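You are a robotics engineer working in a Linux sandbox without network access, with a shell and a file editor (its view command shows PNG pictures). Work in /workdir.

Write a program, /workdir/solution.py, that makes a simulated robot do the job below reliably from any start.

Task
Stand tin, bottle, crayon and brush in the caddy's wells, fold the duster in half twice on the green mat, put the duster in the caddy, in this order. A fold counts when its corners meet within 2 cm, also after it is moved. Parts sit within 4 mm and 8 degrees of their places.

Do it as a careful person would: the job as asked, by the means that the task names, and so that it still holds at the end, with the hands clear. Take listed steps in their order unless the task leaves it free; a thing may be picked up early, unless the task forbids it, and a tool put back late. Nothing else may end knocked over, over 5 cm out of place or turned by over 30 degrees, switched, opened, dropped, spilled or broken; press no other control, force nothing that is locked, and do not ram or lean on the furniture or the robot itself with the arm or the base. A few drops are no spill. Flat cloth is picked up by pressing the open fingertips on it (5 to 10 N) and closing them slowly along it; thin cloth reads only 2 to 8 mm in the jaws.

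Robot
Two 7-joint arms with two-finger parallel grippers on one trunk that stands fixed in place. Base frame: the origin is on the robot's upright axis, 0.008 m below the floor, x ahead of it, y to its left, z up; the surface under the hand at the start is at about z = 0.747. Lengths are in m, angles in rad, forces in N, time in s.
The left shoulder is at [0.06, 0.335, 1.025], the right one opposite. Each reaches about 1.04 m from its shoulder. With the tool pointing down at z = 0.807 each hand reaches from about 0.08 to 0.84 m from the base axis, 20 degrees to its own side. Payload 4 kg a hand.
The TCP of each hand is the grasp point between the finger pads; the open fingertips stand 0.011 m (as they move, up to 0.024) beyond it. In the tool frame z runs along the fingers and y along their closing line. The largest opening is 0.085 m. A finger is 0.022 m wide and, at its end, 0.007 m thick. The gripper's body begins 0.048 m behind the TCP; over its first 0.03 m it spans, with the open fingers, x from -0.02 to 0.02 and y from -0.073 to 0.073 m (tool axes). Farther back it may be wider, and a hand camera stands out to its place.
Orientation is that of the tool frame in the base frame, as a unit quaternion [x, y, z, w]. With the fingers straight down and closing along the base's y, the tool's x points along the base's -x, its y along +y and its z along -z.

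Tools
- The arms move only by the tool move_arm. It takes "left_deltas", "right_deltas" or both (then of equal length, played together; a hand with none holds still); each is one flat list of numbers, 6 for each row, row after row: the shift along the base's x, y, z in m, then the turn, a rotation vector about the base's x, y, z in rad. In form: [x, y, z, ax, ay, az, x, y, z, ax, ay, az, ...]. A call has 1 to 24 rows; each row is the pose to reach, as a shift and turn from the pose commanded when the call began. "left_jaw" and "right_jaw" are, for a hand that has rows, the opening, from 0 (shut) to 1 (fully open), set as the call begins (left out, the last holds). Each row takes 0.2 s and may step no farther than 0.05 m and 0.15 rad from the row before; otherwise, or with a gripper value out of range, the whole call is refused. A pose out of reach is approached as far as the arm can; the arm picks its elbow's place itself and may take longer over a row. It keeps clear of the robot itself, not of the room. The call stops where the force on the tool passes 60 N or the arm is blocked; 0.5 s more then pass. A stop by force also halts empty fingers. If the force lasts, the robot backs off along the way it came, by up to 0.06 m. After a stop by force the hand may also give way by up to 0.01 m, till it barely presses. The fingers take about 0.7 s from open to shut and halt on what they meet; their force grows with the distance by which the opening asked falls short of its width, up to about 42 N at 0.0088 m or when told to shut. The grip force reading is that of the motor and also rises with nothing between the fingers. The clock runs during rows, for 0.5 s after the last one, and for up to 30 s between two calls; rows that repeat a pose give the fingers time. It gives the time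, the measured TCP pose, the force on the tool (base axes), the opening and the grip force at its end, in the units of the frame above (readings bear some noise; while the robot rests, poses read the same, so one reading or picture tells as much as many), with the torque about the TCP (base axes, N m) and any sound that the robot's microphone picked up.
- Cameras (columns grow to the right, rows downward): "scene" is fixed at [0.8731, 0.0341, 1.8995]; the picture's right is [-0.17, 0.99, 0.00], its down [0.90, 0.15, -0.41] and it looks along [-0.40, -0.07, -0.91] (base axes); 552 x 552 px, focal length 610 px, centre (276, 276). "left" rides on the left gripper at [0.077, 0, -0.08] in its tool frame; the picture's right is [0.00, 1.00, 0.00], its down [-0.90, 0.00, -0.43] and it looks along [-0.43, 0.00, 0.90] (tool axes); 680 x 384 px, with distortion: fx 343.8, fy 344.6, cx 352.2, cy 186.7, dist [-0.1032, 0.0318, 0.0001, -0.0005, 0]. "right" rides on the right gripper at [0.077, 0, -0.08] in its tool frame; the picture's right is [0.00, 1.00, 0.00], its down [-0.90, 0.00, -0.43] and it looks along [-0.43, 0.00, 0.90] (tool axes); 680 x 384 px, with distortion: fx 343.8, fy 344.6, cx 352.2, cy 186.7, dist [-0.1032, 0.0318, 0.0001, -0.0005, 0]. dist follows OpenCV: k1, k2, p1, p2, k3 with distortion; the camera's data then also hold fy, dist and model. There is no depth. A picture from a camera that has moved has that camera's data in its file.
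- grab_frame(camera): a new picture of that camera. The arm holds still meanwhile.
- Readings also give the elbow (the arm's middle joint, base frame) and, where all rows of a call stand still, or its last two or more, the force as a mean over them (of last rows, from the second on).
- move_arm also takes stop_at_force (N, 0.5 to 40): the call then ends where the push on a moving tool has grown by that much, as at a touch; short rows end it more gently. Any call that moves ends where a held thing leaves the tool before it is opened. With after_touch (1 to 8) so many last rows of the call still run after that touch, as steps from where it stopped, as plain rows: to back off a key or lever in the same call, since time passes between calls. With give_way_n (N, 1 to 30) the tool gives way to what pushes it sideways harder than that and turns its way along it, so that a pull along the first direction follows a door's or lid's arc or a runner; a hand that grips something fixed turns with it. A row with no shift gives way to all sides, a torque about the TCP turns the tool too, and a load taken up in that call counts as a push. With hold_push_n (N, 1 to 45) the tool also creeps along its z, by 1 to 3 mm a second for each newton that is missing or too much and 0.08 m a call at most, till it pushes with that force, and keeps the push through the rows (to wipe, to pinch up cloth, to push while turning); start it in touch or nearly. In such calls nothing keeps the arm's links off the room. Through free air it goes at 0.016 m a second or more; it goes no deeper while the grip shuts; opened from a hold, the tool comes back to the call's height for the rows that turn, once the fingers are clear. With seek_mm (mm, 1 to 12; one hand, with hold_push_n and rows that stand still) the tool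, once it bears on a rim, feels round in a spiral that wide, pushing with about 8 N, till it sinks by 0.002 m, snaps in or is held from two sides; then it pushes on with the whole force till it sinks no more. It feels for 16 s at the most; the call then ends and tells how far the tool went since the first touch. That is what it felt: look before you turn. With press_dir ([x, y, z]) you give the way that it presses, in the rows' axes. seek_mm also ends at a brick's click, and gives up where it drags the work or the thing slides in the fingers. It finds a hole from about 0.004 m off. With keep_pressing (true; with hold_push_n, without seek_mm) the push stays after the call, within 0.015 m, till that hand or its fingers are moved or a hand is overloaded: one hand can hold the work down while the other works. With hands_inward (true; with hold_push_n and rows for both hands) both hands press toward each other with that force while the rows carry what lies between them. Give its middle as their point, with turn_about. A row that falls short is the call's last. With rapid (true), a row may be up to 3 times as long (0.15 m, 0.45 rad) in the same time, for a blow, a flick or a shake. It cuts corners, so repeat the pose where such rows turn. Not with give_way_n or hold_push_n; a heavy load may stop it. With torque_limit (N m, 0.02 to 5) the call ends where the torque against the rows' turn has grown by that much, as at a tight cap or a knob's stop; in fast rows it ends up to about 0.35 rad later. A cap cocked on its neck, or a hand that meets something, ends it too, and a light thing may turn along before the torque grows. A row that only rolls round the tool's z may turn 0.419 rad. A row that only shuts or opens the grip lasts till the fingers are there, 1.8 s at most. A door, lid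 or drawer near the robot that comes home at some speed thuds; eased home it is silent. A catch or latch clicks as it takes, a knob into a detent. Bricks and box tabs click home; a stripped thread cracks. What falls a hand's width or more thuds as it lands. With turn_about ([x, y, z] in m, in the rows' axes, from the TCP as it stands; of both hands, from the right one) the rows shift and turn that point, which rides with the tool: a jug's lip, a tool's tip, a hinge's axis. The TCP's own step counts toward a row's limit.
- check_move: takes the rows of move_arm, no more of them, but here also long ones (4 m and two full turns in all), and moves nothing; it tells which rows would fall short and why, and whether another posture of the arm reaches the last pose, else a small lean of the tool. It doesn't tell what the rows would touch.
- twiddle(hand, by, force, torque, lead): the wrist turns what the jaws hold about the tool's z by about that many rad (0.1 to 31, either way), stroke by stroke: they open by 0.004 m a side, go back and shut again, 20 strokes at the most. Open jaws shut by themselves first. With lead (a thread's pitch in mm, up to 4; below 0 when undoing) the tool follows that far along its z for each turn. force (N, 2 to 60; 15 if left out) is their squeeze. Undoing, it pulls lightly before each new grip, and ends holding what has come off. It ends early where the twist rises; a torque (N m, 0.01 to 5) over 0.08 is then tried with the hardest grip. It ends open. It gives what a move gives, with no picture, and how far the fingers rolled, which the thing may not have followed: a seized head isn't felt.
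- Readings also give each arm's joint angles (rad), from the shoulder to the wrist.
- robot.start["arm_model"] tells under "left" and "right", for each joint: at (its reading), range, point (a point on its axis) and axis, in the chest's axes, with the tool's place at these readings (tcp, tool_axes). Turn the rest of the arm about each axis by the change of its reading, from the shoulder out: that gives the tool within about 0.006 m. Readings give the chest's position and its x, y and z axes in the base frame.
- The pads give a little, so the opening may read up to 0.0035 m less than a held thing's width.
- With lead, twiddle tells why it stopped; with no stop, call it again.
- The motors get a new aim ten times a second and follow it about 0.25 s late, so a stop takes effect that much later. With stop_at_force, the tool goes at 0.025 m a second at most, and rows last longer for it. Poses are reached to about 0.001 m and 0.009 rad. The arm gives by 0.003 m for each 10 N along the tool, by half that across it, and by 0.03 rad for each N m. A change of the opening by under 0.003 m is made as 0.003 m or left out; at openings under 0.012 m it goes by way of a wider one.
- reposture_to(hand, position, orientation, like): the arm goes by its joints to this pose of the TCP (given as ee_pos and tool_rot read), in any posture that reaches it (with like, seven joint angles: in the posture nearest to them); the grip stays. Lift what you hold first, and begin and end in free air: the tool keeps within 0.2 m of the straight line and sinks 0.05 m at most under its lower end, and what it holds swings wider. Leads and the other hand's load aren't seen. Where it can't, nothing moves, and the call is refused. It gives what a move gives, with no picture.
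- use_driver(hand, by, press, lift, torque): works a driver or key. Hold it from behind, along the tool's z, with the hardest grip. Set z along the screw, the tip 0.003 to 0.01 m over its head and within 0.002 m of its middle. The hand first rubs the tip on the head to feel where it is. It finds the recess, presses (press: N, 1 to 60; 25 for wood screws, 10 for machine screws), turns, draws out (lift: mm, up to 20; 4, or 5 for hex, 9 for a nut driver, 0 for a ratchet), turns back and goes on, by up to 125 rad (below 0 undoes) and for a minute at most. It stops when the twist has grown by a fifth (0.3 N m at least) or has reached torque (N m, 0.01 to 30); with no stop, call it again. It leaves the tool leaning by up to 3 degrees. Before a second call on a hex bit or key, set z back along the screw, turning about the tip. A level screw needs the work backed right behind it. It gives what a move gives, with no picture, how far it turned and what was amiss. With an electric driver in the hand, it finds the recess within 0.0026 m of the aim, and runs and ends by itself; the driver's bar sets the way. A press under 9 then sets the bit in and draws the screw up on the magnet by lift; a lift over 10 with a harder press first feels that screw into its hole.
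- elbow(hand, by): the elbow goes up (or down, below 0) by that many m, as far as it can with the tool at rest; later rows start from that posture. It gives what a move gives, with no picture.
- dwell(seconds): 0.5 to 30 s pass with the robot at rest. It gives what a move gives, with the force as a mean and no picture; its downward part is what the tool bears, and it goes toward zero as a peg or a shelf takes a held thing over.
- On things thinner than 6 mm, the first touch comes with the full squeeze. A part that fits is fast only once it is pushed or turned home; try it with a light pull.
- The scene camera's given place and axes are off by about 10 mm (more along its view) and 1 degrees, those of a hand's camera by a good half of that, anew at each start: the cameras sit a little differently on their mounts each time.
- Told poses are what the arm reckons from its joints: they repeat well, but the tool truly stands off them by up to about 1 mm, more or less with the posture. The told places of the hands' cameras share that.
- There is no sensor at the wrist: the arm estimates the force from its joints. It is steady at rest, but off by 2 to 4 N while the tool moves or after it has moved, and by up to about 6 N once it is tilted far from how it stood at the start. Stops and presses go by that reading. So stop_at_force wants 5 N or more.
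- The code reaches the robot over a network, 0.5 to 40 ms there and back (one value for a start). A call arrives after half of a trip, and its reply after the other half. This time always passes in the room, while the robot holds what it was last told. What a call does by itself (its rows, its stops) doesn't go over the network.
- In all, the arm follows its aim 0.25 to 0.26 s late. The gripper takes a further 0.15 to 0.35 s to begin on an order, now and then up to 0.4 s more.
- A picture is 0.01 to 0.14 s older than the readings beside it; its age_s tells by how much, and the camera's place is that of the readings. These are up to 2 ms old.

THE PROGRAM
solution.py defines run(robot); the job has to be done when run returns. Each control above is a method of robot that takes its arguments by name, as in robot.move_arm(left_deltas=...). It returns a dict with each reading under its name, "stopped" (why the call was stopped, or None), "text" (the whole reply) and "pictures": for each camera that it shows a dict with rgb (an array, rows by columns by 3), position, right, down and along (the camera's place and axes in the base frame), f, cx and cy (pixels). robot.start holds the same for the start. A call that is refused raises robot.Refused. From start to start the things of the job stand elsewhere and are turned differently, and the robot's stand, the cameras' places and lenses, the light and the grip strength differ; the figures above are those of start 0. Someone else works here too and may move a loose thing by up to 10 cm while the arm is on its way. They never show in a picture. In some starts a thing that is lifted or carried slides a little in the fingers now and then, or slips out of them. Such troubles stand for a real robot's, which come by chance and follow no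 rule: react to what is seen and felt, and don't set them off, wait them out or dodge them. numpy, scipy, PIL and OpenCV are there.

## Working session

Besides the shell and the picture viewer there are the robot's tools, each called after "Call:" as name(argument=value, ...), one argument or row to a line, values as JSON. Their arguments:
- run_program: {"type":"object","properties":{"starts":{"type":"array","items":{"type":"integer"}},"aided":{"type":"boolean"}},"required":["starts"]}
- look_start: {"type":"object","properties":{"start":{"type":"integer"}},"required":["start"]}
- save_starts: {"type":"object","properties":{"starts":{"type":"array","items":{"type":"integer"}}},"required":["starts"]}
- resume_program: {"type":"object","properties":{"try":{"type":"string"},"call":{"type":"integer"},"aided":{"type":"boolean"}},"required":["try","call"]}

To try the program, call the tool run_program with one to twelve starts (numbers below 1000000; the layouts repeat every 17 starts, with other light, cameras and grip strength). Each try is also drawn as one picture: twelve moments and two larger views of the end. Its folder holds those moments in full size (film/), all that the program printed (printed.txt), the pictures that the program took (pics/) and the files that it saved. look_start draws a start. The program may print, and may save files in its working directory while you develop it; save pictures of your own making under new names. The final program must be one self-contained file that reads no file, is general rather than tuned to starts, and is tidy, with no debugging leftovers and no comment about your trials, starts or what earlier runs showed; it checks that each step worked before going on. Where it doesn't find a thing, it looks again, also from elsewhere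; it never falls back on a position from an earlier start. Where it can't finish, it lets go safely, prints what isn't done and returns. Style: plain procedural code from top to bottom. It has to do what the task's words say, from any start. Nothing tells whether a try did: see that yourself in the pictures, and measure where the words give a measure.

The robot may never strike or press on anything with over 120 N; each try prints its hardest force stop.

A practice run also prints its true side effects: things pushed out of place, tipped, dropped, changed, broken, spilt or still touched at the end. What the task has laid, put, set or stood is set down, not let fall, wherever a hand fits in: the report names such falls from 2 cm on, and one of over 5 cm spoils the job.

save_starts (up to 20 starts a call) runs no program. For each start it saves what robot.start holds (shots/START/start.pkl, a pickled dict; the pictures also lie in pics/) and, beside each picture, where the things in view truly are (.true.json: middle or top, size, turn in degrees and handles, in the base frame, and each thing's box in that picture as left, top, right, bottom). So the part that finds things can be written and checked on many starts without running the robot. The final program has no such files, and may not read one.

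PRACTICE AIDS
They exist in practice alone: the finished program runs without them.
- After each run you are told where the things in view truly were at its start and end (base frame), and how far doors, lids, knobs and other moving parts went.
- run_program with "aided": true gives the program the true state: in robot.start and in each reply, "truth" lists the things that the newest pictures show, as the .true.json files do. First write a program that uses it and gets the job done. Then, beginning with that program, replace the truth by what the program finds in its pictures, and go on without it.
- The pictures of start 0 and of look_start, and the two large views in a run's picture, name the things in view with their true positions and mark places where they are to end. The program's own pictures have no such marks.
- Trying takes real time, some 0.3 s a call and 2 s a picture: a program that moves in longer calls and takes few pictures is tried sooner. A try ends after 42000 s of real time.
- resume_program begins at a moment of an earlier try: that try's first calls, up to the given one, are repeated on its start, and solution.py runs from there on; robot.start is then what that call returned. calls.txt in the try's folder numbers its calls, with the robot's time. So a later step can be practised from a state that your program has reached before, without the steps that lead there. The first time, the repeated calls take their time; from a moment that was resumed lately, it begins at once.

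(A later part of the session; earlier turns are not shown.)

```bash
cd /workdir && cat dev/d_stand.py
```

```text
# ---------------------------------------------------------------- getting to know the bench

def look_from(hand, target, distance, aside=0.0, lean=0.0):
    """A picture of the target, with the camera turned `aside` from the arm's own direction."""
    travel(hand, *viewpoint(hand, target, distance, bearing(target - SHOULDER[hand]) + aside, lean), JAW)
    return look(hand)


def survey(hand, round_=0):
    """Pictures from high up that together show the mat; each round looks from other places."""
    park(other_hand(hand))
    places = placed(S["mat"], [[-0.14 + 0.07 * (round_ % 2), y, 0] for y in (0.15, -0.12)])
    return [look_from(hand, place, 0.46, S["mat"][2] - bearing(place - SHOULDER[hand]) + 0.4 * round_, 0.3) for place in places]


def locate_caddy(views):
    """Find the caddy in these pictures or in new ones, and then in one from right above it."""
    for round_ in range(3):
        rough = rough_caddy(views)
        for _ in range(2):
            if rough is not None:
                view = look_from("right", at_height(rough, CADDY_TOP), 0.38, 0.5 * round_, 0.3)
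                frame = find_caddy(view)
                if frame is not None:
                    S["caddy"] = frame
                    return view
                rough = rough_caddy([view])
        views = survey("right", round_)
    raise RuntimeError("the caddy was not found")


def feel_table():
    """The mat's height from a light touch on the tray's floor, or None."""
    park("left")
    spot = placed(S["caddy"], TRAY + (TRAY_FLOOR + tip_reach(0) + 0.012) * UP)
    spot -= 0.05 * heading(bearing(spot - SHOULDER["right"]))
    travel("right", spot, reaching("right", spot + 0.1 * UP, tool_axes(0.0)), 0.0)
    touched = not shift("right", -0.024 * UP, speed=0.012, stop_at_force=6)
    height = tool_pose("right")[0][2] - tip_reach(0) + 0.0005 - TRAY_FLOOR
    return height if touched and abs(height - S["table"]) < 0.008 else None


def learn_bench():
    """Find mat, caddy and things, and work out how the cameras sit on the hands."""
    move(jaws={hand: JAW for hand in HANDS}, wait=2,
         **{hand: [(np.array([0.56, -0.23 * SENSE[hand], 1.16]), tool_axes(0, 0.45))] for hand in HANDS})
    overview = [look(hand) for hand in HANDS]
    S["mat"] = find_mat(overview)
    if S["mat"] is None:
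        S["mat"] = find_mat(overview + [look("scene")])
    if S["mat"] is None:
        raise RuntimeError("the green mat was not found")
    for round_ in range(3):
        park("left")
        views = [locate_caddy(overview)]
        views += [look_from("right", placed(S["caddy"], [0, y, CADDY_TOP]), 0.25, aside + 0.2 * round_)
                  for y, aside in ((0.09, -1.6), (-0.03, -0.2), (0.09, 1.1), (0.05, 2.3))]
        park("right")
        views += [look_from("left", at_height(S["caddy"], CADDY_TOP), 0.33, aside + 0.2 * round_) for aside in (1.3, 0, -1.6)]
        frame = calibrate(views, S["caddy"])
        if frame is not None:
            break
        S["mount"] = {camera: np.zeros(6) for camera in S["mount"]}
        S["table"] = TABLE_GUESS
    else:
        raise RuntimeError("the cameras could not be checked against the caddy")
    S["caddy"] = frame
    print('cal0', S["caddy"].round(4), round(S["table"], 4))  # DBG
    frame = calibrate(views, frame, feel_table())
    S["caddy"] = S["caddy"] if frame is None else frame
    near_edge = look_from("right", placed(S["mat"], [-MAT_HALF[0], 0, 0]), 0.42)
    S["mat"] = find_mat(overview + [near_edge])
    print('cal', S["caddy"].round(4), round(S["table"], 4), S["mat"].round(3), find_mat(overview).round(3), tr('caddy'))  # DBG
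    views = overview + survey("right")
    for name, thing in THINGS.items():
        S["poses"][name] = next(iter(likely_places(views[1:], thing, False)), None)
    note_duster(views)


def note_duster(views):
    """Remember where the duster lies, so that the fingers keep off it."""
    grid = level_grid(S["mat"], 0.55, 0.004, 0.008)
    on_mat = (np.abs(local(S["mat"], grid)[..., :2]) < MAT_HALF).all(-1)
    patch = largest_patch(ndimage.binary_opening((colour_map(views, "yellow", grid)[0] > 0.7) & on_mat, np.ones((2, 2))))
    heights = np.minimum(ndimage.distance_transform_edt(patch) * 0.006, 0.05)
    S["heap"] = (grid + heights[..., None] * UP)[::2, ::2][patch[::2, ::2]]


# ---------------------------------------------------------------- standing the things in their wells

def well_place(name, height):
    return placed(S["caddy"], [THINGS[name]["well"], WELL_ROW, height])


def obstacles(name):
    """Points on the other things, the caddy and the duster."""
    points = [body(THINGS[other], pose) for other, pose in S["poses"].items() if other != name and pose is not None]
    caddy = [outline(*(CADDY_HALF - inset), 0, z, 0.008)[0] for inset, z in ((0, 0.01), (0, CADDY_TOP - 0.002), (0.006, CADDY_TOP - 0.002))]
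    caddy += [[[x, y, CADDY_TOP - 0.002] for x in np.linspace(-0.11, 0.11, 23) for y in (0.078, 0.1, 0.125)]]
    return np.vstack(points + [placed(S["caddy"], np.vstack(caddy)), S["heap"]])


def clearance(place, axes, width, points):
    """How far the gripper and its camera stay from these points."""
    tip, inner = tip_reach(width), width / 2
    own = (points - place) @ axes
    own[:, 1] = np.abs(own[:, 1])
    boxes = np.array([[[-0.011, inner - 0.008, tip - 0.016], [0.011, inner + 0.010, tip]],
                      [[-0.012, inner - 0.008, tip - 0.036], [0.012, inner + 0.018, tip - 0.016]],
                      [[-0.02, 0.0, -0.08], [0.02, max(inner + 0.034, 0.062), tip - 0.05]],
                      [[-0.02, inner, tip - 0.05], [0.02, inner + 0.034, tip - 0.036]],
                      [[-0.047, 0.0, -0.3], [0.047, 0.064, -0.07]],
                      [[0.04, 0.0, -0.18], [0.11, 0.04, -0.068]]])[:, :, None]
    return np.linalg.norm(np.maximum(np.maximum(boxes[:, 0] - own, own - boxes[:, 1]), 0), axis=-1).min()


def grips(thing, pose, lean):
    """The tool poses with this lean that hold the thing by two opposite sides, as (place, axes, width)."""
    top, radius = thing["profile"][-1][0], max(row[1] for row in thing["profile"])
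    upright = abs(pose[1][2, 2]) > 0.7
    if any(thing["core"]):
        yaws = bearing(pose[1][:, 0]) + np.pi / 2 * np.array([0, 1, 2, 3] if upright else [1, 3])
    else:
        yaws = np.arange(24) * np.pi / 12 if upright else bearing(pose[1][:, 2]) + np.array([0, np.pi])
    for yaw in yaws:
        axes = tool_axes(yaw, lean)
        width = 2 * (radius + np.abs(axes[:, 1] @ pose[1])[:2] @ thing["core"])
        dip = 0.011 * abs(np.sin(lean))
        if top > 0.04:
            spot, beyond = pose[0] + 0.039 * pose[1][:, 2], 0.010
        else:
            spot, beyond = pose[0] + (0.0205 + dip * upright) * pose[1][:, 2], 0.0045
        lowest = body(thing, pose)[:, 2].min() + 0.0015
        spot[2] += max(0, lowest - (spot[2] - beyond * np.cos(lean) - dip))
        yield spot + (beyond - tip_reach(width)) * axes[:, 2], axes, width


def merit(hand, place, axes, width, points):
    """How good a tool pose is for taking or leaving a thing; below 0 it can't be used."""
    if not (in_reach(hand, place, axes) and in_reach(hand, place + 0.09 * UP, axes)):
        return -1.0
    room = min(clearance(place - back * axes[:, 2], axes, width, points) for back in (0, 0.02, 0.05))
    twist = abs(arm_angles(hand, place, axes)[3])
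    return 1 + min(room, 0.012) / 0.004 - 0.03 * twist ** 2 - 0.6 * (twist > 2.4)


def plan_carry(hand, name, pose, goal, tips=(0.0,), yaws=np.arange(24) * np.pi / 12):
    """The best way to take the thing and leave its lowest middle at the goal, tipped by one of `tips`.

    Gives (merit, tool pose that takes it, width, tool pose that leaves it), or None."""
    thing, points, best = THINGS[name], obstacles(name), None
    for tip in tips:
        for lean in ((0, 0.15, 0.3, 0.45, 0.6) if tip == 0 else (-0.4, -0.55)):
            for place, axes, width in grips(thing, pose, lean):
                taking = merit(hand, place, axes, width + 0.02, points) - abs(lean)
                tipped = turn(tip * axes[:, 1])
                if taking < 0 or best and taking + 4 < best[0] or tip and (tipped @ pose[1])[2, 2] < pose[1][2, 2] + 0.9:
                    continue
                for yaw in yaws:
                    spin = turn([0, 0, yaw - bearing((tipped @ pose[1])[:, 0])]) @ tipped
                    hanging = (body(thing, pose) - place) @ spin.T
                    end = goal - np.r_[(spin @ (middle_of(thing, pose) - place))[:2], hanging[:, 2].min()]
                    leaving = merit(hand, end, spin @ axes, width + 0.012, points[points[:, 2] > goal[2] + 0.014])
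                    if leaving > 0 and (best is None or taking + leaving > best[0]):
                        best = (taking + leaving, (place, axes), width, (end, spin @ axes))
    return best


def free_places(name, near):
    """Places on the mat in both hands' reach with room round them, the nearest first."""
    places = level_grid([0.48, 0.0], 0.2, 0.04, 0).reshape(-1, 3)
    places = places[(np.abs(local(S["mat"], places)[:, :2]) < MAT_HALF - 0.06).all(1) & (ground(places) == 0)]
    room = np.linalg.norm((places[:, None] - obstacles(name))[..., :2], axis=-1).min(1)
    return places[np.argsort(0.1 * np.linalg.norm(places - near, axis=1) - np.minimum(room, 0.10))]


def plan_step(name, pose):
    """The next carry that brings the thing nearer to standing in its well, as (hand, plan, whether it ends in the well)."""
    thing = THINGS[name]
    if pose[1][2, 2] > 0.7:
        yaws = S["caddy"][2] + np.pi / 2 + (np.array([0, np.pi]) if any(thing["core"]) else np.arange(24) * np.pi / 12)
        for hand in HANDS[::-1]:
            plan = plan_carry(hand, name, pose, well_place(name, WELL_FLOOR), yaws=yaws)
            if plan:
                return hand, plan, True
    goals = free_places(name, pose[0])[:2]
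    for tip in (np.pi / 2, 0.0):
        yaws = np.arange(24) * np.pi / 12 if tip else np.arange(-2, 3) * 0.25 - np.pi / 2
        plans = [(hand, plan_carry(hand, name, pose, goal, (tip,), yaws), False) for hand in HANDS for goal in goals]
        if any(each[1] for each in plans):
            return max((each for each in plans if each[1]), key=lambda each: each[1][0])
    raise RuntimeError(f"the {name} is out of reach")


def look_at_thing(name, near, aside=-1.1):
    """A close picture of this place; the tin is seen more from the side, as its two ends look alike."""
    hand = "right" if np.linalg.norm((near - SHOULDER["right"])[:2]) < 0.85 else "left"
    park(other_hand(hand))
    past = 0.06 * (name == "tin") * heading(bearing(near - SHOULDER[hand]) + aside)
    return look_from(hand, at_height(near + past, 0.03), 0.22, aside)


def locate_thing(name):
    """The thing's pose from a close look; where it is not as last seen, search the whole mat for it."""
    thing, last = THINGS[name], S["poses"][name]
    if last is not None:
        view = look_at_thing(name, middle_of(thing, last))
        pose = spot_thing(view, thing, middle_of(thing, last))
        if pose:
            return pose
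    for round_ in range(3):
        views = survey(HANDS[round_ != 1], round_)
        note_duster(views)
        for fallen in (False, True):
            for guess in likely_places(views, thing, fallen):
                near = middle_of(thing, guess)
                view = look_at_thing(name, near, (-1.1, 1.1, 0.0)[round_])
                pose = spot_thing(view, thing, near)
                if pose:
                    return pose
    raise RuntimeError(f"the {name} was not found")


def take_thing(hand, name, grip, width):
    """Close the fingers on the thing, unless it is no longer where it was seen."""
    thing, (place, axes) = THINGS[name], grip
    clear = body(thing, S["poses"][name])[:, 2].max() + 0.04 - place[2]
    if not travel(hand, place - clear / -axes[2, 2] * axes[:, 2], axes, width + 0.02):
        return False
    for final in (False, True):
        rating, pose = rate_thing(look(hand), thing, S["poses"][name])
        off = pose[0] - S["poses"][name][0]
        print('   take', round(rating, 2), (off * 1000).round(1), (1000 * (middle_of(thing, pose) - tr(name, 'centre'))).round(1))  # DBG
        if rating < 0.15 or np.linalg.norm(off) > 0.005:
            return False
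        S["poses"][name], place = pose, place + off
        if not final and not go(hand, place, axes, speed=0.025, stop_at_force=10, wait=1):
            return False
    set_jaw(hand, width - 0.007)
    return abs(opening(hand) - width) < 0.004


def nudge_thing(hand, name):
    """Press the shut fingertips on a low thing that lies too close to something, and draw it a little way off that."""
    points = body(THINGS[name], S["poses"][name])
    top = np.r_[middle_of(THINGS[name], S["poses"][name])[:2], points[:, 2].max()]
    gaps, out = (top - obstacles(name)) * [1, 1, 0], bearing(top - SHOULDER[hand])
    away = unit(np.exp(-np.linalg.norm(gaps, axis=1) / 0.015) @ unit(gaps))
    axes = reaching(hand, top + 0.06 * UP, tool_axes(out + wrap(bearing(away) - out, np.pi)))
    if np.ptp(points[:, 2]) < 0.055 and travel(hand, *holding_at(top + 0.04 * UP, axes), 0.0):
        for start in (top, top + 0.011 * away):
            go(hand, *holding_at(start + 0.012 * UP, axes), speed=0.05, wait=1)
            if not shift(hand, -0.02 * UP, speed=0.012, stop_at_force=6):
                shift(hand, 0.017 * away, speed=0.015, wait=2, **dict(PRESS, hold_push_n=5))
            say('   nudged %s' % away.round(2), hand)  # DBG
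            shift(hand, 0.012 * UP, speed=0.03)


def in_hand(hand, held):
    """The pose of a thing that lies at `held` in the tool's frame."""
    place, axes = tool_pose(hand)
    return place + axes @ held[0], axes @ held[1]


def in_tool(hand, pose):
    place, axes = tool_pose(hand)
    return (pose[0] - place) @ axes, axes.T @ pose[1]


def seen_in_hand(view, hand, thing, held):
    """Where the thing shows in the fingers, which let it slide down and turn a little between them; None if it doesn't."""
    (foot, axes), across = in_hand(hand, held), tool_pose(hand)[1][:, 1]
    level = unit(np.cross(UP, across))
    frame = np.column_stack([level, across, np.cross(level, across)])
    pivot, fits = tool_pose(hand)[0], []
    for swing in (0.0, -0.15, 0.15, -0.3, 0.3, -0.45, 0.45, -0.6, 0.6):
        for slide in (0.0, -0.004, 0.004, 0.008, 0.012, 0.016, 0.02, 0.024):
            guess = pivot + turn(swing * across) @ (foot + slide * frame[:, 2] - pivot), turn(swing * across) @ axes
            pose, share = fit_thing(view, thing, guess, np.array([0.0005 + abs(swing) / 200, 0.0003, 0.002, 0.004, 0.02 + abs(swing) / 10, 0.015]),
                                    frame, (6, 3, 2.5))
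            fits.append((share - 2 * abs(slide) - 0.2 * abs(swing) - 0.5 * np.linalg.norm(pose[1][:, 2] - guess[1][:, 2]), pose))
            if share > 0.92:
                break
        if not swing and max(fit[0] for fit in fits) > 0.7:
            break
    share, pose = max(fits, key=lambda fit: fit[0])
    print('   in hand', round(share, 2), len(fits), (1000 * (in_tool(hand, pose)[0] - held[0])).round(1), np.degrees(Rotation.from_matrix(in_tool(hand, pose)[1] @ held[1].T).as_rotvec()).round(1))  # DBG
    return in_tool(hand, pose) if share > 0.5 else None


def lower_thing(hand, held, height):
    """Lower the held thing till it bears, and give the height of its foot then."""
    shift(hand, (S["table"] + height - 0.004 - in_hand(hand, held)[0][2]) * UP, speed=0.012, stop_at_force=6)
    return in_hand(hand, held)[0][2] - S["table"]


def insert_thing(hand, name, held, width, first_sight):
    """Line the held thing up with its well and lower it in. Tells whether it went down to the well's floor."""
    thing = THINGS[name]
    for attempt in range(4):
        view = look(hand)
        frame, share = fit_caddy(view, S["caddy"], 8)
        print('   caddy', round(share, 2), (1000 * (frame - S["caddy"])).round(1))  # DBG
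        sight = seen_in_hand(view, hand, thing, held)
        if share < 0.4 or abs(opening(hand) - width) > 0.004:
            return False
        S["caddy"] = frame
        if sight and (first_sight is None or np.linalg.norm(body(thing, sight) - body(thing, first_sight), axis=1).max() > 0.0012):
            held = first_sight = sight
        foot, axes = in_hand(hand, held)
        print('   held err', (1000 * (middle_of(thing, (foot, axes)) - tr(name, 'centre'))).round(1), 'tilt', np.degrees(np.arccos(min(1, axes[2, 2]))).round(1), tr(name, 'tilt'))  # DBG
        spin = turn(np.cross(axes[:, 2], UP))
        if any(thing["core"]):
            spin = turn([0, 0, wrap(frame[2] + np.pi / 2 - bearing((spin @ axes)[:, 0]), np.pi)]) @ spin
        axes = spin @ tool_pose(hand)[1]
        settle(hand, well_place(name, CADDY_TOP + 0.003) - axes @ held[0], axes)
        height = lower_thing(hand, held, WELL_FLOOR)
        print('   lowered', round(height, 4))  # DBG
        if height > CADDY_TOP + 0.002:
            foot, axes = in_hand(hand, held)
            held, height = in_tool(hand, (at_height(foot, CADDY_TOP), axes)), CADDY_TOP
        elif height > WELL_FLOOR + 0.005 and attempt > 0:
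            shift(hand, 0.0, wait=5, hold_push_n=6, seek_mm=3 + attempt, press_dir=[0, 0, -1])
            height = in_hand(hand, held)[0][2] - S["table"]
            say('   seek %.4f' % height, hand)  # DBG
        if height < WELL_FLOOR + 0.005:
            return True
        shift(hand, (CADDY_TOP + 0.006 - height) * UP, speed=0.05, wait=1)
    return False


def passing_height(thing, held, width, mark, points):
    """The least height of the TCP at which the hand and the held thing pass over these points at a waymark."""
    place, axes = pose_at(mark)
    camera = [[0.11, y, -0.068] for y in (-0.04, 0.04)]
    hull = np.vstack([body(thing, held), camera] + finger_parts(width)) @ axes.T
    gaps = np.linalg.norm((points - place)[:, :2], axis=1)[:, None] - np.linalg.norm(hull[:, :2], axis=1)
    return 0.021 + (points[:, 2:] - hull[:, 2])[gaps < 0.018].max(initial=S["table"] - hull[:, 2].min())


def carry_thing(hand, name, held, end, above):
    """Carry the held thing to `above` over the tool pose `end`, by a low way that bends round what is tall."""
    points = obstacles(name)
    first, last = waymarks(hand, [end])
    parts = np.linspace(0, 1, 3 + int(max(np.linalg.norm((last - first)[:3]) / 0.016, np.linalg.norm((last - first)[3:]) / 0.1)))
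    side = np.r_[heading(bearing(last - first) + np.pi / 2), np.zeros(4)]
    ways = [first + np.outer(parts, last - first) + np.outer(np.sin(np.pi * parts), bow * side) for bow in (0, -0.05, 0.05, -0.1, 0.1)]
    costs = []
    for way in ways:
        needed = np.array([passing_height(THINGS[name], held, opening(hand), mark, points) for mark in way])
        needed[[0, -1]] = np.maximum(needed[[0, -1]], [first[2] + 0.01, last[2] + above])
        way[:, 2] = (needed - 0.6 * np.linalg.norm(way[:, None, :2] - way[:, :2], axis=-1)).max(1)
        length = np.linalg.norm(np.diff(way[:, :3], axis=0), axis=1).sum()
        usable = (np.abs(local(S["mat"], way[:, :3])[:, :2]) < MAT_HALF - 0.04).all() and all(in_reach(hand, *pose_at(mark)) for mark in way)
        costs.append(length * (way[:, 2].mean() - min(first[2], last[2])) + (not usable) * (1 + (way is not ways[0])))
    way = ways[np.argmin(costs)]
    return move(speed=0.12, wait=1, **{hand: [pose_at(mark) for mark in way]})


def let_go(hand, width):
    """Open the fingers a little and draw them back."""
    set_jaw(hand, width + 0.012, wait=3)
    shift(hand, -0.055 * tool_pose(hand)[1][:, 2] + 0.01 * UP, speed=0.1)


def check_caddy(target, aside=-0.6):
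    """A close picture of this place on the caddy (in its own frame), which is looked for anew if it has moved."""
    park("left")
    for _ in range(3):
        view = look_from("right", placed(S["caddy"], target), 0.26, aside)
        frame, share = fit_caddy(view, S["caddy"], 14)
        if share > 0.55:
            S["caddy"] = frame
            return view
        locate_caddy([view])
    raise RuntimeError("the caddy was lost from sight")


def is_seated(view, name):
    """Whether the picture shows the thing standing on the floor of its well."""
    thing = dict(THINGS[name], sunk=CADDY_TOP - WELL_FLOOR)
    home = (well_place(name, WELL_FLOOR), turn([0, 0, S["caddy"][2] + np.pi / 2]))
    pose, share = fit_thing(view, thing, home, np.array([0.001, 0.001, 0.0003, 0.01, 0.01, 0.02]), reaches=(4, 2.5, 2.5))
    score = likeness(view, thing, pose[0][None], pose[1])[0][0]
    top = pose[0] + (shape(thing)[0][-1][0] * [0.6, 0.6, 1]) @ pose[1].T
    coloured = sample(colours(view)[thing["profile"][-1][2]], project(view, top)).mean()
    print('   seated?', name, round(share, 2), round(score, 2), round(coloured, 2), (1000 * (pose[0] - home[0])).round(1), tr(name))  # DBG
    seated = share > 0.6 and score > 0.07 and coloured > 0.4 and np.linalg.norm(pose[0] - home[0]) < 0.0045 and pose[1][2, 2] > np.cos(0.14)
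    if seated:
        S["poses"][name] = pose
    return seated


def stands_in_well(name):
    return any(is_seated(check_caddy([THINGS[name]["well"] / 2, WELL_ROW - 0.02, CADDY_TOP], aside), name) for aside in (-0.6, 0.8))


def stand_thing(name):
    """Stand one thing in its well; one that has fallen is first stood up on the mat."""
    thing = THINGS[name]
    for _ in range(20):
        pose = S["poses"][name] = locate_thing(name)
        hand, (_, grip, width, end), to_well = plan_step(name, pose)
        print(name, S["now"]["time"], hand, to_well, 'merit', round(_, 2), 'lean', np.linalg.norm(split_turn(grip[1])[1]).round(2), 'yaws', round(split_turn(grip[1])[0], 2), round(split_turn(end[1])[0], 2))  # DBG
        park(other_hand(hand))
        if not take_thing(hand, name, grip, width):
            let_go(hand, width + 0.008)
            if clearance(*grip, width + 0.02, obstacles(name)) < 0.006:
                nudge_thing(hand, name)
            continue
        grip, held = tool_pose(hand), in_tool(hand, S["poses"][name])
        squared = turn(np.cross(held[1][:, 2], unit(held[1][:, 2] * [1, 0, 1]))) @ held[1]
        held = (middle_of(thing, held) * [1, 0, 1] - middle_of(thing, (0, squared)), squared)
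        sight = seen_in_hand(look(hand), hand, thing, held)
        arrived = carry_thing(hand, name, held, end, CADDY_TOP - WELL_FLOOR + 0.021)
        done = arrived and to_well and insert_thing(hand, name, held, width, sight)
        if not done and opening(hand) > width - 0.005:
            if to_well or not arrived:
                spare = free_places(name, grip[0])[0] - np.r_[middle_of(thing, pose)[:2], body(thing, pose)[:, 2].min()]
                end = (grip[0] + spare, grip[1])
                carry_thing(hand, name, held, end, 0.015)
            go(hand, end[0] + 0.02 * UP, end[1], speed=0.08)
            shift(hand, -0.026 * UP, speed=0.012, stop_at_force=6)
        S["poses"][name] = in_hand(hand, held)
        let_go(hand, width)
        if to_well and stands_in_well(name):
            return
    raise RuntimeError(f"the {name} would not go into its well")
```

```bash
cd /workdir && cat dev/e_sight.py dev/f_cloth.py
```

```text
# ---------------------------------------------------------------- seeing the duster

def workplace(near, margin):
    """The frame of a square as large as the duster that lies close to this place, clear of the caddy and of the mat's edges."""
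    rim = local(S["mat"], placed(S["caddy"], outline(*CADDY_HALF, 0, 0, 0.01)[0]))
    ahead, aside, _ = local(S["mat"], near)
    ahead = max(ahead, -MAT_HALF[0] + 0.055 + SIDE / 2)
    aside = min(aside, MAT_HALF[1] - margin - SIDE / 2)
    aside = np.clip(aside, rim[:, 1].max() + 0.06 + SIDE / 2, MAT_HALF[1] - 0.04 - SIDE / 2)
    return np.r_[placed(S["mat"], [ahead, aside, 0])[:2], S["mat"][2]]


def duster_outline(views, centre, half):
    """The duster's outline as points 2 mm apart, anticlockwise, and for each whether the mat shows beside it."""
    grid = level_grid(centre, half, 0.001, 0.001)
    on_caddy = ground(grid) > 0
    grid[on_caddy, 2] += TRAY_FLOOR
    cloth, seen = True, False
    for view in views:
        pixels = project(view, grid)
        shows = sample(unhidden(view), pixels) > 0.99
        cloth, seen = cloth & ((sample(colours(view)["cloth"], pixels) > 0.6) | ~shows), seen | shows
    seen &= (np.abs(local(S["mat"], grid)[..., :2]) < MAT_HALF - 0.004).all(-1) | on_caddy
    patch = largest_patch(cv2.morphologyEx((cloth & seen).astype(np.uint8), cv2.MORPH_OPEN, np.ones((3, 3))))
    if patch.sum() < 800:
        return np.zeros((0, 3)), np.zeros(0, bool)
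    column, row = max(cv2.findContours(patch.astype(np.uint8), cv2.RETR_EXTERNAL, cv2.CHAIN_APPROX_NONE)[0], key=len)[:, 0].T
    line = ndimage.gaussian_filter1d(grid[row, column], 1.5, axis=0, mode="wrap")
    run = np.cumsum(np.linalg.norm(line - np.roll(line, 1, 0), axis=1))
    picks = np.searchsorted(run, np.arange(0, run[-1], 0.002))
    return line[picks], cv2.erode(seen.astype(np.uint8), np.ones((5, 5)), borderValue=0)[row, column][picks] > 0


def fit_line(points):
    """A point on the line through these points, its direction along them and how far they stray from it."""
    middle = points.mean(0)
    along = np.linalg.svd(points - middle, full_matrices=False)[2][0]
    along = along * np.sign(along @ (points[-1] - points[0]))
    return middle, along, np.cross(points - middle, along)[:, 2].std()


def find_corners(views, line, clear):
    """The pointed places of an outline, each with its tip, its two sides and how much it looks like a flat corner (0 to 1)."""
    if len(line) < 50:
        return []
    back, ahead = unit(np.roll(line, 12, 0) - line), unit(np.roll(line, -12, 0) - line)
    angles = np.arctan2(np.cross(ahead, back)[:, 2], (ahead * back).sum(1)) % (2 * np.pi)
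    corners = []
    for i in np.flatnonzero((angles < 2.45) & (angles == ndimage.minimum_filter1d(angles, 21, mode="wrap")) & clear):
        arms = [np.take(line, i + way * np.arange(3, min(160, len(line) // 2)), axis=0, mode="wrap") for way in (1, -1)]
        (first, along, stray), (second, other, other_stray) = [fit_line(arm[:17]) for arm in arms]
        angle = np.arctan2(np.cross(along, other)[2], along @ other)
        tip = first + along * np.cross(second - first, other)[2] / max(np.sin(angle), 0.1)
        blunt = np.linalg.norm(tip - line[i])
        tip = tip if blunt < 0.008 else line[i]
        lengths = [next((0.002 * n for n in range(10, len(arm), 3) if fit_line(arm[:n])[2] > 0.0007 + 0.000012 * n), 0.002 * len(arm)) for arm in arms]
        wedge = tip + np.array([a * along + b * other for a in np.arange(0.005, 0.055, 0.0025) for b in np.arange(0.005, 0.06 - a, 0.0025)])
        shades = [sample(cv2.GaussianBlur(contrast_image(view), (0, 0), 1.0), project(view, wedge)) for view in views
                  if sample(unhidden(view), project(view, wedge)).min() > 0.99]
        uneven = np.mean([np.linalg.norm(shade.std(0)) for shade in shades]) if shades else 3.0
        height = max(end_height(views, tip, -unit(3 * a + b)) for a, b in ((along, other), (other, along)))
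        doubt = np.sum(np.square([(angle - np.pi / 2) / 0.15, max(stray, other_stray) / 0.0012, blunt / 0.008, uneven / 4, height / 0.007]))
        corners.append(dict(tip=tip, index=i, sides=(along, other), lengths=lengths, angle=angle, inward=unit(along + other), rating=1 / (1 + doubt),
                            pointed=1.05 < angle < 1.85 and blunt < 0.006))
        corners[-1]["info"] = (np.degrees(angle), 1000 * max(stray, other_stray), 1000 * blunt, uneven, 1000 * height)  # DBG
    return corners


def end_height(views, end, out):
    """How high the duster stands where it ends along `out`, from how differently the two cameras see that end."""
    grid = level_grid(end, 0.04, 0.0005, 0.001)
    reaches, slopes = [], []
    for view in views:
        camera = camera_pose(view)[0]
        patch = largest_patch(sample(colours(view)["cloth"], project(view, grid)) > 0.6)
        reaches.append((grid[patch] @ out).max(initial=end @ out))
        slopes.append((end - camera) @ out / (camera[2] - S["table"]))
    return (reaches[0] - reaches[-1]) * (slopes[0] - slopes[-1]) / max((slopes[0] - slopes[-1]) ** 2, 0.1)


def read_duster(views, centre, half):
    line, clear = duster_outline(views, centre, half)
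    area = np.cross(line, np.roll(line, -1, 0))[:, 2].sum() / 2
    sight = dict(views=views, line=line, clear=clear, area=area, corners=find_corners(views, line, clear))
    sketch(sight, centre, half)  # DBG
    return sight


def overlook(hand, centre):
    """The pose from which the hand's camera looks down on this place from the hand's own side."""
    yaw = S["work"][2] - SENSE[hand] * np.pi / 2
    place = at_height(centre, 0.35) + 0.14 * heading(yaw)
    return place, reaching(hand, place, tool_axes(yaw))


def see_duster(centre):
    """Look down on the duster from both sides, with both hands empty."""
    for _ in range(3):
        centre = placed(S["mat"], np.clip(local(S["mat"], centre), [-0.28, -0.36, 0], [0.08, 0.36, 0]))
        travel_both({hand: overlook(hand, centre) for hand in HANDS}, JAW)
        sight = read_duster([look(hand) for hand in HANDS], centre, 0.36)
        if sight["area"] > 0.008 and np.linalg.norm((sight["line"].mean(0) - centre)[:2]) < 0.13:
            S["heap"] = np.zeros((0, 3))
            return sight
        if sight["area"] <= 0.008:
            note_duster(survey("left"))
        centre = (sight["line"] if sight["area"] > 0.008 else np.vstack([S["heap"], centre])).mean(0)
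    raise RuntimeError("the duster was not found")


# ---------------------------------------------------------------- handling cloth

def tip_pose(spot, height, axes, width=0.0):
    """The tool pose whose fingertips are over the spot, their lowest edge at this height."""
    dip = np.abs(axes[2, :2]) @ [0.011, 0.007 + width / 2]
    return at_height(spot, height + dip) - tip_reach(width) * axes[:, 2], axes


def reaching_pose(hand, spot, height, axes, width=0.0):
    """As tip_pose, the tool leaning as far as the arm needs."""
    leaned = [outward(hand, spot, lean) @ axes for lean in sorted(np.arange(-10, 20) * 0.05, key=abs)]
    poses = [tip_pose(spot, height, each, width) for each in leaned]
    nearest = poses[-1] if arm_angles(hand, *poses[0])[0] < 0.47 else poses[0]
    return next((pose for pose in poses if in_reach(hand, *pose) and in_reach(hand, pose[0] + 0.03 * UP, pose[1])), nearest)


def standing(hands, by=0.0):
    return {hand: [(tool_pose(hand)[0] + by, tool_pose(hand)[1])] for hand in hands}


def hands_for(first, second):
    """The hands that reach these two places without crossing."""
    return HANDS if bearing(first + [0.2, 0, 0]) > bearing(second + [0.2, 0, 0]) else HANDS[::-1]


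def level_pose(hand, spot, height, yaw):
    """A tool pose with this yaw that has both fingertips equally high over the spot, or None."""
    poses = [tip_pose(spot, height, tool_axes(yaw, lean)) for lean in sorted(np.arange(-12, 13) * 0.05, key=abs)]
    return next((pose for pose in poses if in_reach(hand, *pose) and in_reach(hand, pose[0] + 0.04 * UP, pose[1])), None)


def pinch_axes(hand, spot, ridge, spin=0.0, either_way=True):
    """Tool axes that pinch a ridge with this bearing at the spot, with wrist room to turn it by `spin`; or None."""
    points, choices = obstacles(None), []
    for yaw in [ridge, ridge + np.pi][:1 + either_way]:
        twist = wrap(yaw - bearing(spot - SHOULDER[hand]))
        twist = max(abs(twist), abs(twist + spin))
        pose = level_pose(hand, spot, 0.0, yaw)
        if pose and clearance(*pose, PINCH + 0.012, points) > 0.003:
            choices.append((0.1 * twist + 3 * max(twist - 2.2, 0) + 0.2 * SENSE[hand] * pose[1][1, 0], pose[1]))
    return min(choices, key=lambda choice: choice[0], default=(0, None))[1]


def fingertips(hand):
    place, axes = tool_pose(hand)
    return place + tip_reach(0) * axes[:, 2]


def holds_cloth(hand, least=ONE_LAYER):
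    return least < opening(hand) < 0.02


def pinch(grips):
    """Press the open fingertips down at each hand's (spot, axes), close them along the cloth and lift a little.

    A hand that comes up empty tries again with a wider opening. Tells whether all hold the cloth."""
    empty = grips
    for width in PINCH + 0.006 * np.arange(3):
        for height, speed in ((0.03, 0.15), (0.0045, 0.05)):
            if not move(speed=speed, jaws=dict.fromkeys(empty, width),
                        **{hand: [tip_pose(spot, height + 2 * ground(spot), axes, width)] for hand, (spot, axes) in empty.items()}):
                return False
        places = {hand: tool_pose(hand)[0] for hand in empty}
        for step in [width] + list(np.arange(width - 0.008, 0.012, -0.008)) + [0.0]:
            move(wait=5 if step in (width, 0.0) else 1, jaws=dict.fromkeys(empty, step), **dict(PRESS, hold_push_n=10),
                 **{hand: [(np.r_[places[hand][:2], tool_pose(hand)[0][2]], grips[hand][1])] for hand in empty})
        move(speed=0.05, wait=1, **standing(empty, 0.018 * UP))
        print('   pinched', mm(width), {hand: (grips[hand][0][:2].round(3).tolist(), opening(hand)) for hand in empty})  # DBG
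        empty = {hand: grip for hand, grip in grips.items() if not holds_cloth(hand, TWO_LAYERS)}
        if not empty:
            return True
    return False


def release(hands, stroke=np.zeros(3)):
    """Open the fingers a little, stroke the ridge that they held down along `stroke`, and lift them off the cloth."""
    move(jaws=dict.fromkeys(hands, 0.016), wait=4, **standing(hands, 0.003 * UP))
    move(speed=0.08, **{hand: [reaching_pose(hand, fingertips(hand) + part * stroke, height, tool_pose(hand)[1], 0.016)
                               for part, height in ((0.3, 0.008), (1, 0.008), (1, 0.05))] for hand in hands})


def unpinch(hands):
    """Open the fingers and draw them out of the cloth."""
    move(wait=4, jaws={hand: max(opening(hand), 0.024) for hand in hands}, **standing(hands, 0.004 * UP))
    move(speed=0.08, **{hand: [(place + 0.035 * UP - 0.06 * axes[:, 2] * [1, 1, 0], axes)] for hand in hands for place, axes in [tool_pose(hand)]})


def take_cloth(ridges, spin, either_way=True):
    """Pinch up a ridge at each hand's (spot, bearing), with wrist room to turn it by `spin`. Tells whether the hands hold it."""
    grips = {hand: (spot, pinch_axes(hand, spot, ridge, spin, either_way)) for hand, (spot, ridge) in ridges.items()}
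    if any(axes is None for _, axes in grips.values()):
        print('   no axes', ridges)  # DBG
        return False
    poses = {hand: reaching_pose(hand, spot, 0.11, axes) for hand, (spot, axes) in grips.items()}
    if len(poses) > 1:
        travel_both(poses, PINCH)
    for hand, pose in poses.items():
        if not is_at(hand, *pose) and not travel(hand, *pose, PINCH):
            return False
        if abs(S["now"][hand + "_joint angles"][2] - 0.1) > 0.25:
            reposture(hand, *pose)
    return pinch(grips)


def carry_cloth(hands, steps, **options):
    """Carry the held cloth through steps of (middle of the grips, height, turn from now, swing). Tells whether the hands held."""
    middle = np.mean([fingertips(hand) for hand in hands], 0)
    paths = {hand: [] for hand in hands}
    for hand in hands:
        for centre, height, spin, swing in steps:
            arm = turn(spin * UP) @ (fingertips(hand) - middle) * [1, 1, 0]
            out = bearing(centre + arm - SHOULDER[hand])
            axes = turn(swing * np.ones(3)) @ tool_axes(np.clip(wrist_yaw(hand) + spin, out - 2.75, out + 2.75))
            paths[hand].append(reaching_pose(hand, centre + arm, height, axes))
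    return move(**paths, **options) and all(map(holds_cloth, hands))


def hang_up(hands, spin, place, height):
    """Lift the pinched cloth to this height over the place, turning it by `spin`. Tells whether the hands held."""
    middle = np.mean([fingertips(hand) for hand in hands], 0)
    steps = [(middle + part * (place - middle), min(height, 0.32 + 0.34 * part), part * spin, 0.0) for part in np.linspace(0, 1, 5)]
    if sys._getframe(2).f_code.co_name == 'lay_in_tray': return carry_cloth(hands, steps, speed=0.14, wait=4) and fan()  # DBG
    return carry_cloth(hands, steps, speed=0.14, wait=4)


def lay_out(hands, spin, end, direction, length, comb=0.0, roll=0.0, floor=0.0, over=0.0):
    """Lift the pinched cloth `over` higher than it needs to hang free, turn it by `spin`, and draw it down along `direction`.

    It hangs by `length`; its lower edge first trails for `comb`, which closes the layers. The middle of the grips comes down
    at `end`, with the fingertips pointing back by `roll`. Tells whether they held."""
    drops = [(end - back * direction, floor + height, 0.0, rolled * roll * np.cross(UP, direction)) for back, height, rolled in (
        (length + comb + 0.05, length + 0.025, 0), (length + comb + 0.042, length + 0.003, 0), (length + comb + 0.03, length - 0.005, 0),
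        (length + 0.025, length - 0.009, 0), (length, length - 0.02, 0), (length / 2, length / 2, 0.5), (0.015, 0.025, 0.9), (0, 0.01, 1))]
    return hang_up(hands, spin, drops[0][0], drops[0][1] + over) and carry_cloth(hands, drops, speed=0.08, wait=1)


def touch_pose(hand, spot, height):
    """The tool pose that has the shut fingertips at this height over the spot, with the camera on the hand's own side."""
    return reaching_pose(hand, spot, height, tool_axes(S["work"][2] - SENSE[hand] * np.pi / 2))


def drag(ways):
    """Press the shut fingertips on the cloth and draw it over the mat; `ways` has a start and an end for each hand."""
    starts = {hand: [touch_pose(hand, way[0], height) for height in (0.05, 0.02, 0.01, 0.004)] for hand, way in ways.items()}
    if move(speed=0.15, jaws=dict.fromkeys(ways, 0.0), **starts):
        move(wait=3, **PRESS, **standing(ways))
        move(speed=0.06, **PRESS, **{hand: [touch_pose(hand, way[1], 0.0015)] for hand, way in ways.items()})
    move(speed=0.12, **standing(ways, 0.045 * UP))
```

```bash
cd /workdir && cat dev/g_air.py dev/g_spread.py
```

```text
# ---------------------------------------------------------------- shaking the duster out

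def hem_ridges(sight):
    """Places just inside the outline, each with the bearing that leads inward; first those likeliest to be on a bare hem, a little way from a corner."""
    line, choices = sight["line"], []
    shades = [cv2.GaussianBlur(contrast_image(view), (0, 0), 1.0) for view in sight["views"]]
    for i in range(0, len(line), 4):
        middle, along, stray = fit_line(np.take(line, i + np.arange(-13, 14), axis=0, mode="wrap"))
        inward = np.cross(UP, along)
        patch = middle + np.array([a * along + b * inward for a in np.arange(-0.026, 0.027, 0.003) for b in np.arange(0.006, 0.03, 0.003)])
        uneven = np.mean([np.linalg.norm(sample(shade, project(view, patch)).std(0)) for view, shade in zip(sight["views"], shades)])
        nearness = max((np.sqrt(corner["rating"]) * np.interp(np.linalg.norm(middle - corner["tip"]), [0.04, 0.07, 0.11, 0.14], [0, 1, 1, 0])
                        for corner in sight["corners"] if max(unit(middle - corner["tip"]) @ side for side in corner["sides"]) > 0.97), default=0.0)
        choices.append(((0.1 + nearness) / np.sqrt(1 + (stray / 0.001) ** 2 + (uneven / 4) ** 2), middle + 0.017 * inward, bearing(-inward)))
    return [choice[1:] for choice in sorted(choices, key=lambda choice: -choice[0])]


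def side_pose(point, around, distance, dip=0.0):
    """The pose from which the right hand's camera, beneath the hand, looks across at the point from this far and this far around."""
    axes = tool_axes(0.3 * around - np.pi / 2, dip - LEVEL)
    return point - distance * heading(np.pi / 2 + around) + (0.2 * dip - 0.06) * UP - axes @ [0.077, 0, -0.08], axes


def hanging_cloth(view):
    """1 where the duster shows in a picture taken across the room, whose grey walls give the white balance."""
    if "hanging" not in view:
        rgb = cv2.GaussianBlur(view["rgb"].astype(np.float32) / 255, (0, 0), 0.7)
        _, sat, value = cv2.split(cv2.cvtColor(rgb, cv2.COLOR_RGB2HSV))
        grey = np.median(np.vstack([rgb[(sat < 0.3) & (value > 0.2) & (value < 0.9)], np.ones((1, 3), np.float32)]), 0)
        hue, sat, _ = cv2.split(cv2.cvtColor(rgb / grey, cv2.COLOR_RGB2HSV))
        view["hanging"] = (hue + 8 * sat > 43.5) & (hue < 70) & (sat > 0.2)
    return view["hanging"]


def lowest_point(views, centre, half, step):
    """The lowest point of the hanging duster within this box, as all these pictures agree on it; or None."""
    grid = centre + np.stack(np.meshgrid(*[np.arange(-each, each + step / 2, step) for each in half], indexing="ij"), -1)
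    solid = np.all([sample(hanging_cloth(view), project(view, grid)) > 0.1 for view in views], 0)
    points = grid[solid & largest_patch(ndimage.binary_dilation(solid))]
    if len(points) < 50 or points[:, 2].min() < grid[..., 2].min() + step:
        return None
    return points[points[:, 2] < points[:, 2].min() + 0.003].mean(0)


def corner_width(view, middle):
    """How broad the lowest corner of the duster that hangs about this point looks from the side."""
    tip = lowest_point([view], middle, (0.15, 0, 0.16), 0.003)
    show('scan', tip)  # DBG
    if tip is None:
        return np.inf
    return 0.001 * sample(hanging_cloth(view), project(view, tip + 0.025 * UP + np.outer(np.arange(-0.05, 0.05, 0.001), [1, 0, 0]))).sum()


def take_lowest_corner(place):
    """Turn the duster that hangs from the left hand over this place till its lowest corner is edge on, and close the right hand on that.

    Tells whether it holds it."""
    def turn_to(yaw, wait):
        return carry_cloth(["left"], [(place, HANG, yaw - wrist_yaw("left"), 0.0)], wait=wait)

    middle, axes, widths = at_height(place, 0.32), tool_axes(-np.pi / 2, -LEVEL), {}
    reposture("right", *side_pose(middle, 0.0, 0.34), like=[0.0, 0.6, 0.0, 1.7, -1.4, 1.5, -0.6])
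    for yaw in HANGING_YAWS:
        if not turn_to(yaw, 2):
            return False
        widths[yaw] = corner_width(look("right"), middle)
    print('   widths', np.round(list(widths.values()), 3))  # DBG
    for yaw in sorted(widths, key=widths.get)[:3]:
        if not (go("right", *side_pose(middle, 0.0, 0.34), JAW) and turn_to(yaw, 6)):
            return False
        views = [look("right")]
        tip = lowest_point(views, middle, (0.15, 0, 0.16), 0.003)
        show('far', tip)  # DBG
        if tip is None:
            return False
        for around, dip in ((0.55, 0.25), (0.0, 0.6), (-0.55, 0.25)):
            go("right", *side_pose(tip, around, 0.25, dip), wait=2)
            views.append(look("right"))
        for short in (0.07, 0.0):
            tip = lowest_point(views + ([] if short else [look("right")]), tip, (0.09, 0.11, 0.07), 0.002)
            if tip is None or not go("right", *holding_at(tip + (0.015 - short / 3) * UP + (0.035 - short) * axes[:, 2], axes), speed=0.12, wait=2):
                return False
        look("right"); show('in jaws', tip)  # DBG
        set_jaw("right", 0.03, wait=3)
        look("right"); show('half', tip)  # DBG
        set_jaw("right", 0.0)
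        print('ACT', 'c' if holds_cloth("right") else 'o', opening("right"))  # DBG
        if holds_cloth("right"):
            return True
    return False


def hand_over(top):
    """Raise the right hand's corner to this point, the duster's other end coming down, and let that go.

    The right hand ends pointing so far down that one hem hangs straight from its fingertips. Tells whether it held."""
    upper, lower = fingertips("left"), fingertips("right")
    scale = min(np.linalg.norm(upper - lower) / 0.285, 1.0)
    aside, bow = top + scale * np.array([-0.05, 0.2, -0.16]), scale * np.array([-0.06, 0.08, 0])
    if not move(speed=0.16, wait=1,
                left=[holding_at((upper + aside) / 2 + bow, tool_axes(-0.5, 0.7)), holding_at(aside, tool_axes(-1.0, 0.7))],
                right=[holding_at((lower + top) / 2, turn([LEVEL, 0, 0]) @ tool_axes(0.0)), holding_at(top, tool_axes(np.pi / 2, STOOP))]):
        return False
    set_jaw("left", JAW)
    shift("left", [0.02, 0.05, 0.06])
    return holds_cloth("right")


def run_down_hem():
    """Put the left hand's fingers loosely round the hem under the right hand's corner, slide them down to the next corner and close them.

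    Tells whether both hands hold."""
    def oc(tag):  # DBG
        look("left"); show(tag, None); c = tr('duster', 'own_corners'); p, a = tool_pose("left")  # DBG
        if np.ndim(c): print('      C', mm((c[np.argmax(c[:, 2])] - fingertips("right")) @ tool_pose("right")[1]), 'BD', mm((c[np.argsort(c[:, 2])[1:3]] - fingertips("left")) @ a).tolist())  # DBG
    corner, hem = fingertips("right") + np.array([[0.015, 0, -0.033], [-0.011, 0, -0.005]]) @ tool_pose("right")[1].T
    entry, axes = hem + [0, -0.019, -0.018], tool_axes(-np.pi / 2, LEVEL)
    if not go("left", *holding_at(entry + [0, 0.11, 0], axes), 0.04, wait=3):
        return False
    if not go("left", *holding_at(entry, axes), speed=0.08, wait=1):
        return False
    oc('round')  # DBG
    set_jaw("left", 0.007)
    for point in (entry - 0.05 * UP, corner + [0, 0.045, 0.035 - SIDE]):
        if not any(go("left", *holding_at(point, axes), 0.007, speed=0.07) for _ in range(3)):
            return False
    set_jaw("left", 0.0)
    oc('shut')  # DBG
    return all(map(holds_cloth, HANDS))


def lay_by_hem():
    """Swing the hem that the hands hold from upright to level, lay the duster out away from the robot, and let go.

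    The left hand holds some way inside the hem, so it keeps lower in the air and farther back on the mat."""
    work, ahead = S["work"], heading(S["work"][2])
    chord, start = fingertips("left") - fingertips("right"), (fingertips("left") + fingertips("right")) / 2
    steps = [(start + part * (placed(work, [-0.12, 0, 0.42]) - start), part, UP) for part in np.linspace(0, 1, 7)[1:]]
    drops = [(placed(work, [0.135 - back, 0, height]), 1.0, outside) for back, height, outside in (
        (0.35, 0.33, UP), (0.33, 0.29, UP), (0.24, 0.22, UP), (0.02, 0.03, ahead), (0.0, 0.012, ahead))]
    for marks in (steps, drops):
        paths = {hand: [] for hand in HANDS}
        for middle, part, outside in marks:
            level = np.cross(UP, ahead) - 0.17 * outside
            half = np.linalg.norm(chord) / 2 * unit(np.sin(part * np.pi / 2) * level + np.cos(part * np.pi / 2) * unit(chord))
            lean = STOOP * np.cross(heading(np.pi / 2 - part * np.pi / 4), UP)
            for hand, axes in (("left", tool_axes(part * work[2] - np.pi / 2, LEVEL * (1 - part))),
                               ("right", turn(lean) @ tool_axes(np.pi / 2 + part * (work[2] - 0.75 * np.pi)))):
                point = middle - SENSE[hand] * half
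                paths[hand].append(reaching_pose(hand, point, point[2] - S["table"] - 0.006, axes) if part > 0.6 else holding_at(point, axes))
        if not (move(speed=0.1, wait=2, **paths) and all(map(holds_cloth, HANDS))):
            return
    release(["left"], 0.05 * ahead)


def shake_out(spot, ridge):
    """Hang the duster from this place, take its lowest corner and the next one, and lay it out by the hem between them."""
    place = at_height([0.56, max(S["work"][1] - 0.05, 0.1)], 0)
    park("right")
    if (take_cloth({"left": (spot, ridge)}, 0.0, either_way=False) and hang_up(["left"], HANGING_YAWS[0] - wrist_yaw("left"), place, HANG)
            and take_lowest_corner(place) and hand_over(place + [-0.08, 0, 0.51]) and run_down_hem()):
        print('ACT h')  # DBG
        lay_by_hem()


# ---------------------------------------------------------------- spreading the duster

def corner_toward(sight, out):
    """The corner at which the outline reaches farthest along `out`, or None where it ends blunt."""
    farthest = (sight["line"] @ out).max(initial=-1)
    pointed = [corner for corner in sight["corners"] if corner["pointed"] and corner["tip"] @ out > farthest - 0.008 and corner["inward"] @ out < -0.85]
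    return max(pointed, key=lambda corner: corner["rating"], default=None)


def fetch_duster(sight):
    """Lift the duster by any place at which the fingers have room, and lay it on the workplace."""
    spots = level_grid(sight["line"].mean(0), 0.2, 0.015, 0).reshape(-1, 3)
    border = sight["line"][:, :2].astype(np.float32)
    inside = np.array([cv2.pointPolygonTest(border, (float(x), float(y)), True) for x, y, _ in spots])
    for spot in spots[np.argsort(-inside)[:np.sum(inside > 0.012)]]:
        for hand in sorted(HANDS, key=lambda each: np.linalg.norm(spot - SHOULDER[each])):
            for ridge in bearing(spot - SHOULDER[hand]) + np.array([0, 0.8, -0.8]):
                if ground(spot) < CADDY_TOP and pinch_axes(hand, spot, ridge) is not None:
                    print('   fetch', hand)  # DBG
                    park(other_hand(hand))
                    if take_cloth({hand: (spot, ridge)}, 0.0):
                        direction = heading(S["work"][2] + 0.8)
                        lay_out([hand], 0.0, at_height(S["work"], 0) + 0.19 * direction, direction, 0.24, over=0.18)
                    return


def lay_anew(sight, choice):
    """Shake the duster out, lifting it by one of the best places at its edge; where the left hand finds none, fetch it first."""
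    ridges = [(spot, ridge) for spot, ridge in hem_ridges(sight) if abs(wrap(ridge - bearing(spot - SHOULDER["left"]) + 0.25)) < 2.6
              and not ground(spot) and pinch_axes("left", spot, ridge, either_way=False) is not None]
    if len(ridges) > 5:
        shake_out(*ridges[2 * choice])
    else:
        fetch_duster(sight)
    put_down()


def put_down():
    """Lay down what the hands still hold of the duster, let go, and draw the fingers out of it.

    An empty hand close by comes down with the other, as the duster may be caught on it."""
    holding = [hand for hand in HANDS if holds_cloth(hand)]
    held = fingertips(holding[-1]) if holding else at_height(S["work"], 0)
    hands = [hand for hand in HANDS if np.linalg.norm((fingertips(hand) - held)[:2]) < 0.32]
    if held[2] > S["table"] + 0.11 or ground(held):
        move(wait=3, jaws={other_hand(holding[-1]): 0.03}, **standing(HANDS))
        way = 0.13 if local(S["work"], held)[0] < 0.06 else -0.13
        marks = [(held, np.clip(held[2] - S["table"], 0.3, 0.45)), (placed(S["work"], [-way, 0, 0]), 0.3), (placed(S["work"], [way, 0, 0]), 0.012)]
        move(speed=0.15, **{hand: [reaching_pose(hand, spot - SENSE[hand] * (len(hands) - 1) * np.array([0, 0.11, 0]), height, tool_axes(-0.8 * SENSE[hand]))
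                                   for spot, height in marks] for hand in hands})
    elif held[2] > S["table"] + 0.02:
        move(speed=0.08, **{hand: [reaching_pose(hand, fingertips(hand), 0.01, tool_pose(hand)[1])] for hand in holding})
    unpinch(HANDS)


def diagonals(sight):
    """The four directions in which the corners of a nearly open duster should point, anticlockwise."""
    angle = np.radians(cv2.minAreaRect((1000 * sight["line"][:, :2]).astype(np.float32))[2])
    return [heading(angle + np.pi / 4 + quarter * np.pi / 2) for quarter in range(4)]


def dog_ear(sight, out):
    """For the corner of the nearly open duster that should point along `out`: where it is folded, how deep, and the way it unfolds."""
    line = sight["line"]
    line = line[np.linalg.norm(line - line[np.argmax(line @ out)], axis=1) < 0.12]
    frame = [0, 0, bearing(out) - np.pi / 4]
    square = placed(frame, local(frame, line).max(0))
    gaps = np.linalg.norm(line - square, axis=1)
    near = line[gaps < gaps.min() + 0.004].mean(0)
    return near, gaps.min(), unit((square - near) * [1, 1, 0] + 0.01 * out)


def pull_flat(ways):
    """Draw two opposite corners apart, each from a start to an end."""
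    ways = dict(zip(hands_for(ways[0][0], ways[1][0]), ways))
    travel_both({hand: touch_pose(hand, ways[hand][0], 0.12) for hand in HANDS}, 0.0)
    drag(ways)


def spread_duster(centre, anew):
    """Get the duster to lie open and flat on the mat; with `anew` it is laid out at least once. Gives its corners, anticlockwise."""
    pulls, misses = 0, 0
    rim = placed(S["caddy"], outline(*CADDY_HALF, 0, 0, 0.01)[0])
    for round_ in range(ROUNDS):
        if S["now"]["time"] > S.get('limit', 1e9): break  # DBG
        sight = see_duster(centre)
        centre, outs, share = sight["line"].mean(0), diagonals(sight), sight["area"] / SIDE ** 2
        corners = [corner_toward(sight, out) for out in outs]
        ears = [dog_ear(sight, out) for out in outs]
        tips = np.array([corner["tip"] if corner else near + depth * out for corner, (near, depth, out) in zip(corners, ears)])
        folded = [0.0 if corner else ear[1] for corner, ear in zip(corners, ears)]
        sides = np.linalg.norm(tips - np.roll(tips, 1, 0), axis=1)
        spans = np.linalg.norm(tips[:2] - tips[2:], axis=1)
        lenience = 0.002 * min(misses, 6)
        free = sight["clear"].all() and np.linalg.norm(sight["line"][:, None] - rim, axis=-1).min() > 0.03
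        nearly = free and not anew and share > 0.82 and max(folded) < 0.012 + lenience
        print('ROUND', round_, S["now"]["time"], 'area %.2f' % share, ''.join(str(int(bool(c))) for c in corners), 'h', mm([end_height(sight["views"], ear[0], out) for ear, out in zip(ears, outs)]), 'depth', mm([e[1] for e in ears]), mm(sides), mm(spans), free, kinks() if share > .8 else '')  # DBG
        if nearly and share > 0.96 - 4 * lenience and sides.min() > SIDE - 0.008 - lenience and np.ptp(spans) < 0.008 + lenience:
            return tips
        if nearly and pulls < 2:
            ways = [(tip - (0.021 + depth) * out, tips.mean(0) + (SIDE / np.sqrt(2) - 0.019 - depth) * out)
                    for tip, depth, out in zip(tips, folded, outs)]
            for first in np.argsort(spans):
                pull_flat(ways[first::2])
            pulls, misses = pulls + 1, misses + pulls
        else:
            lay_anew(sight, round_ % 3)
            centre, anew, pulls, misses = at_height(S["work"], 0), False, 0, misses + (share > 0.88)
    raise RuntimeError("the duster would not lie flat")
```

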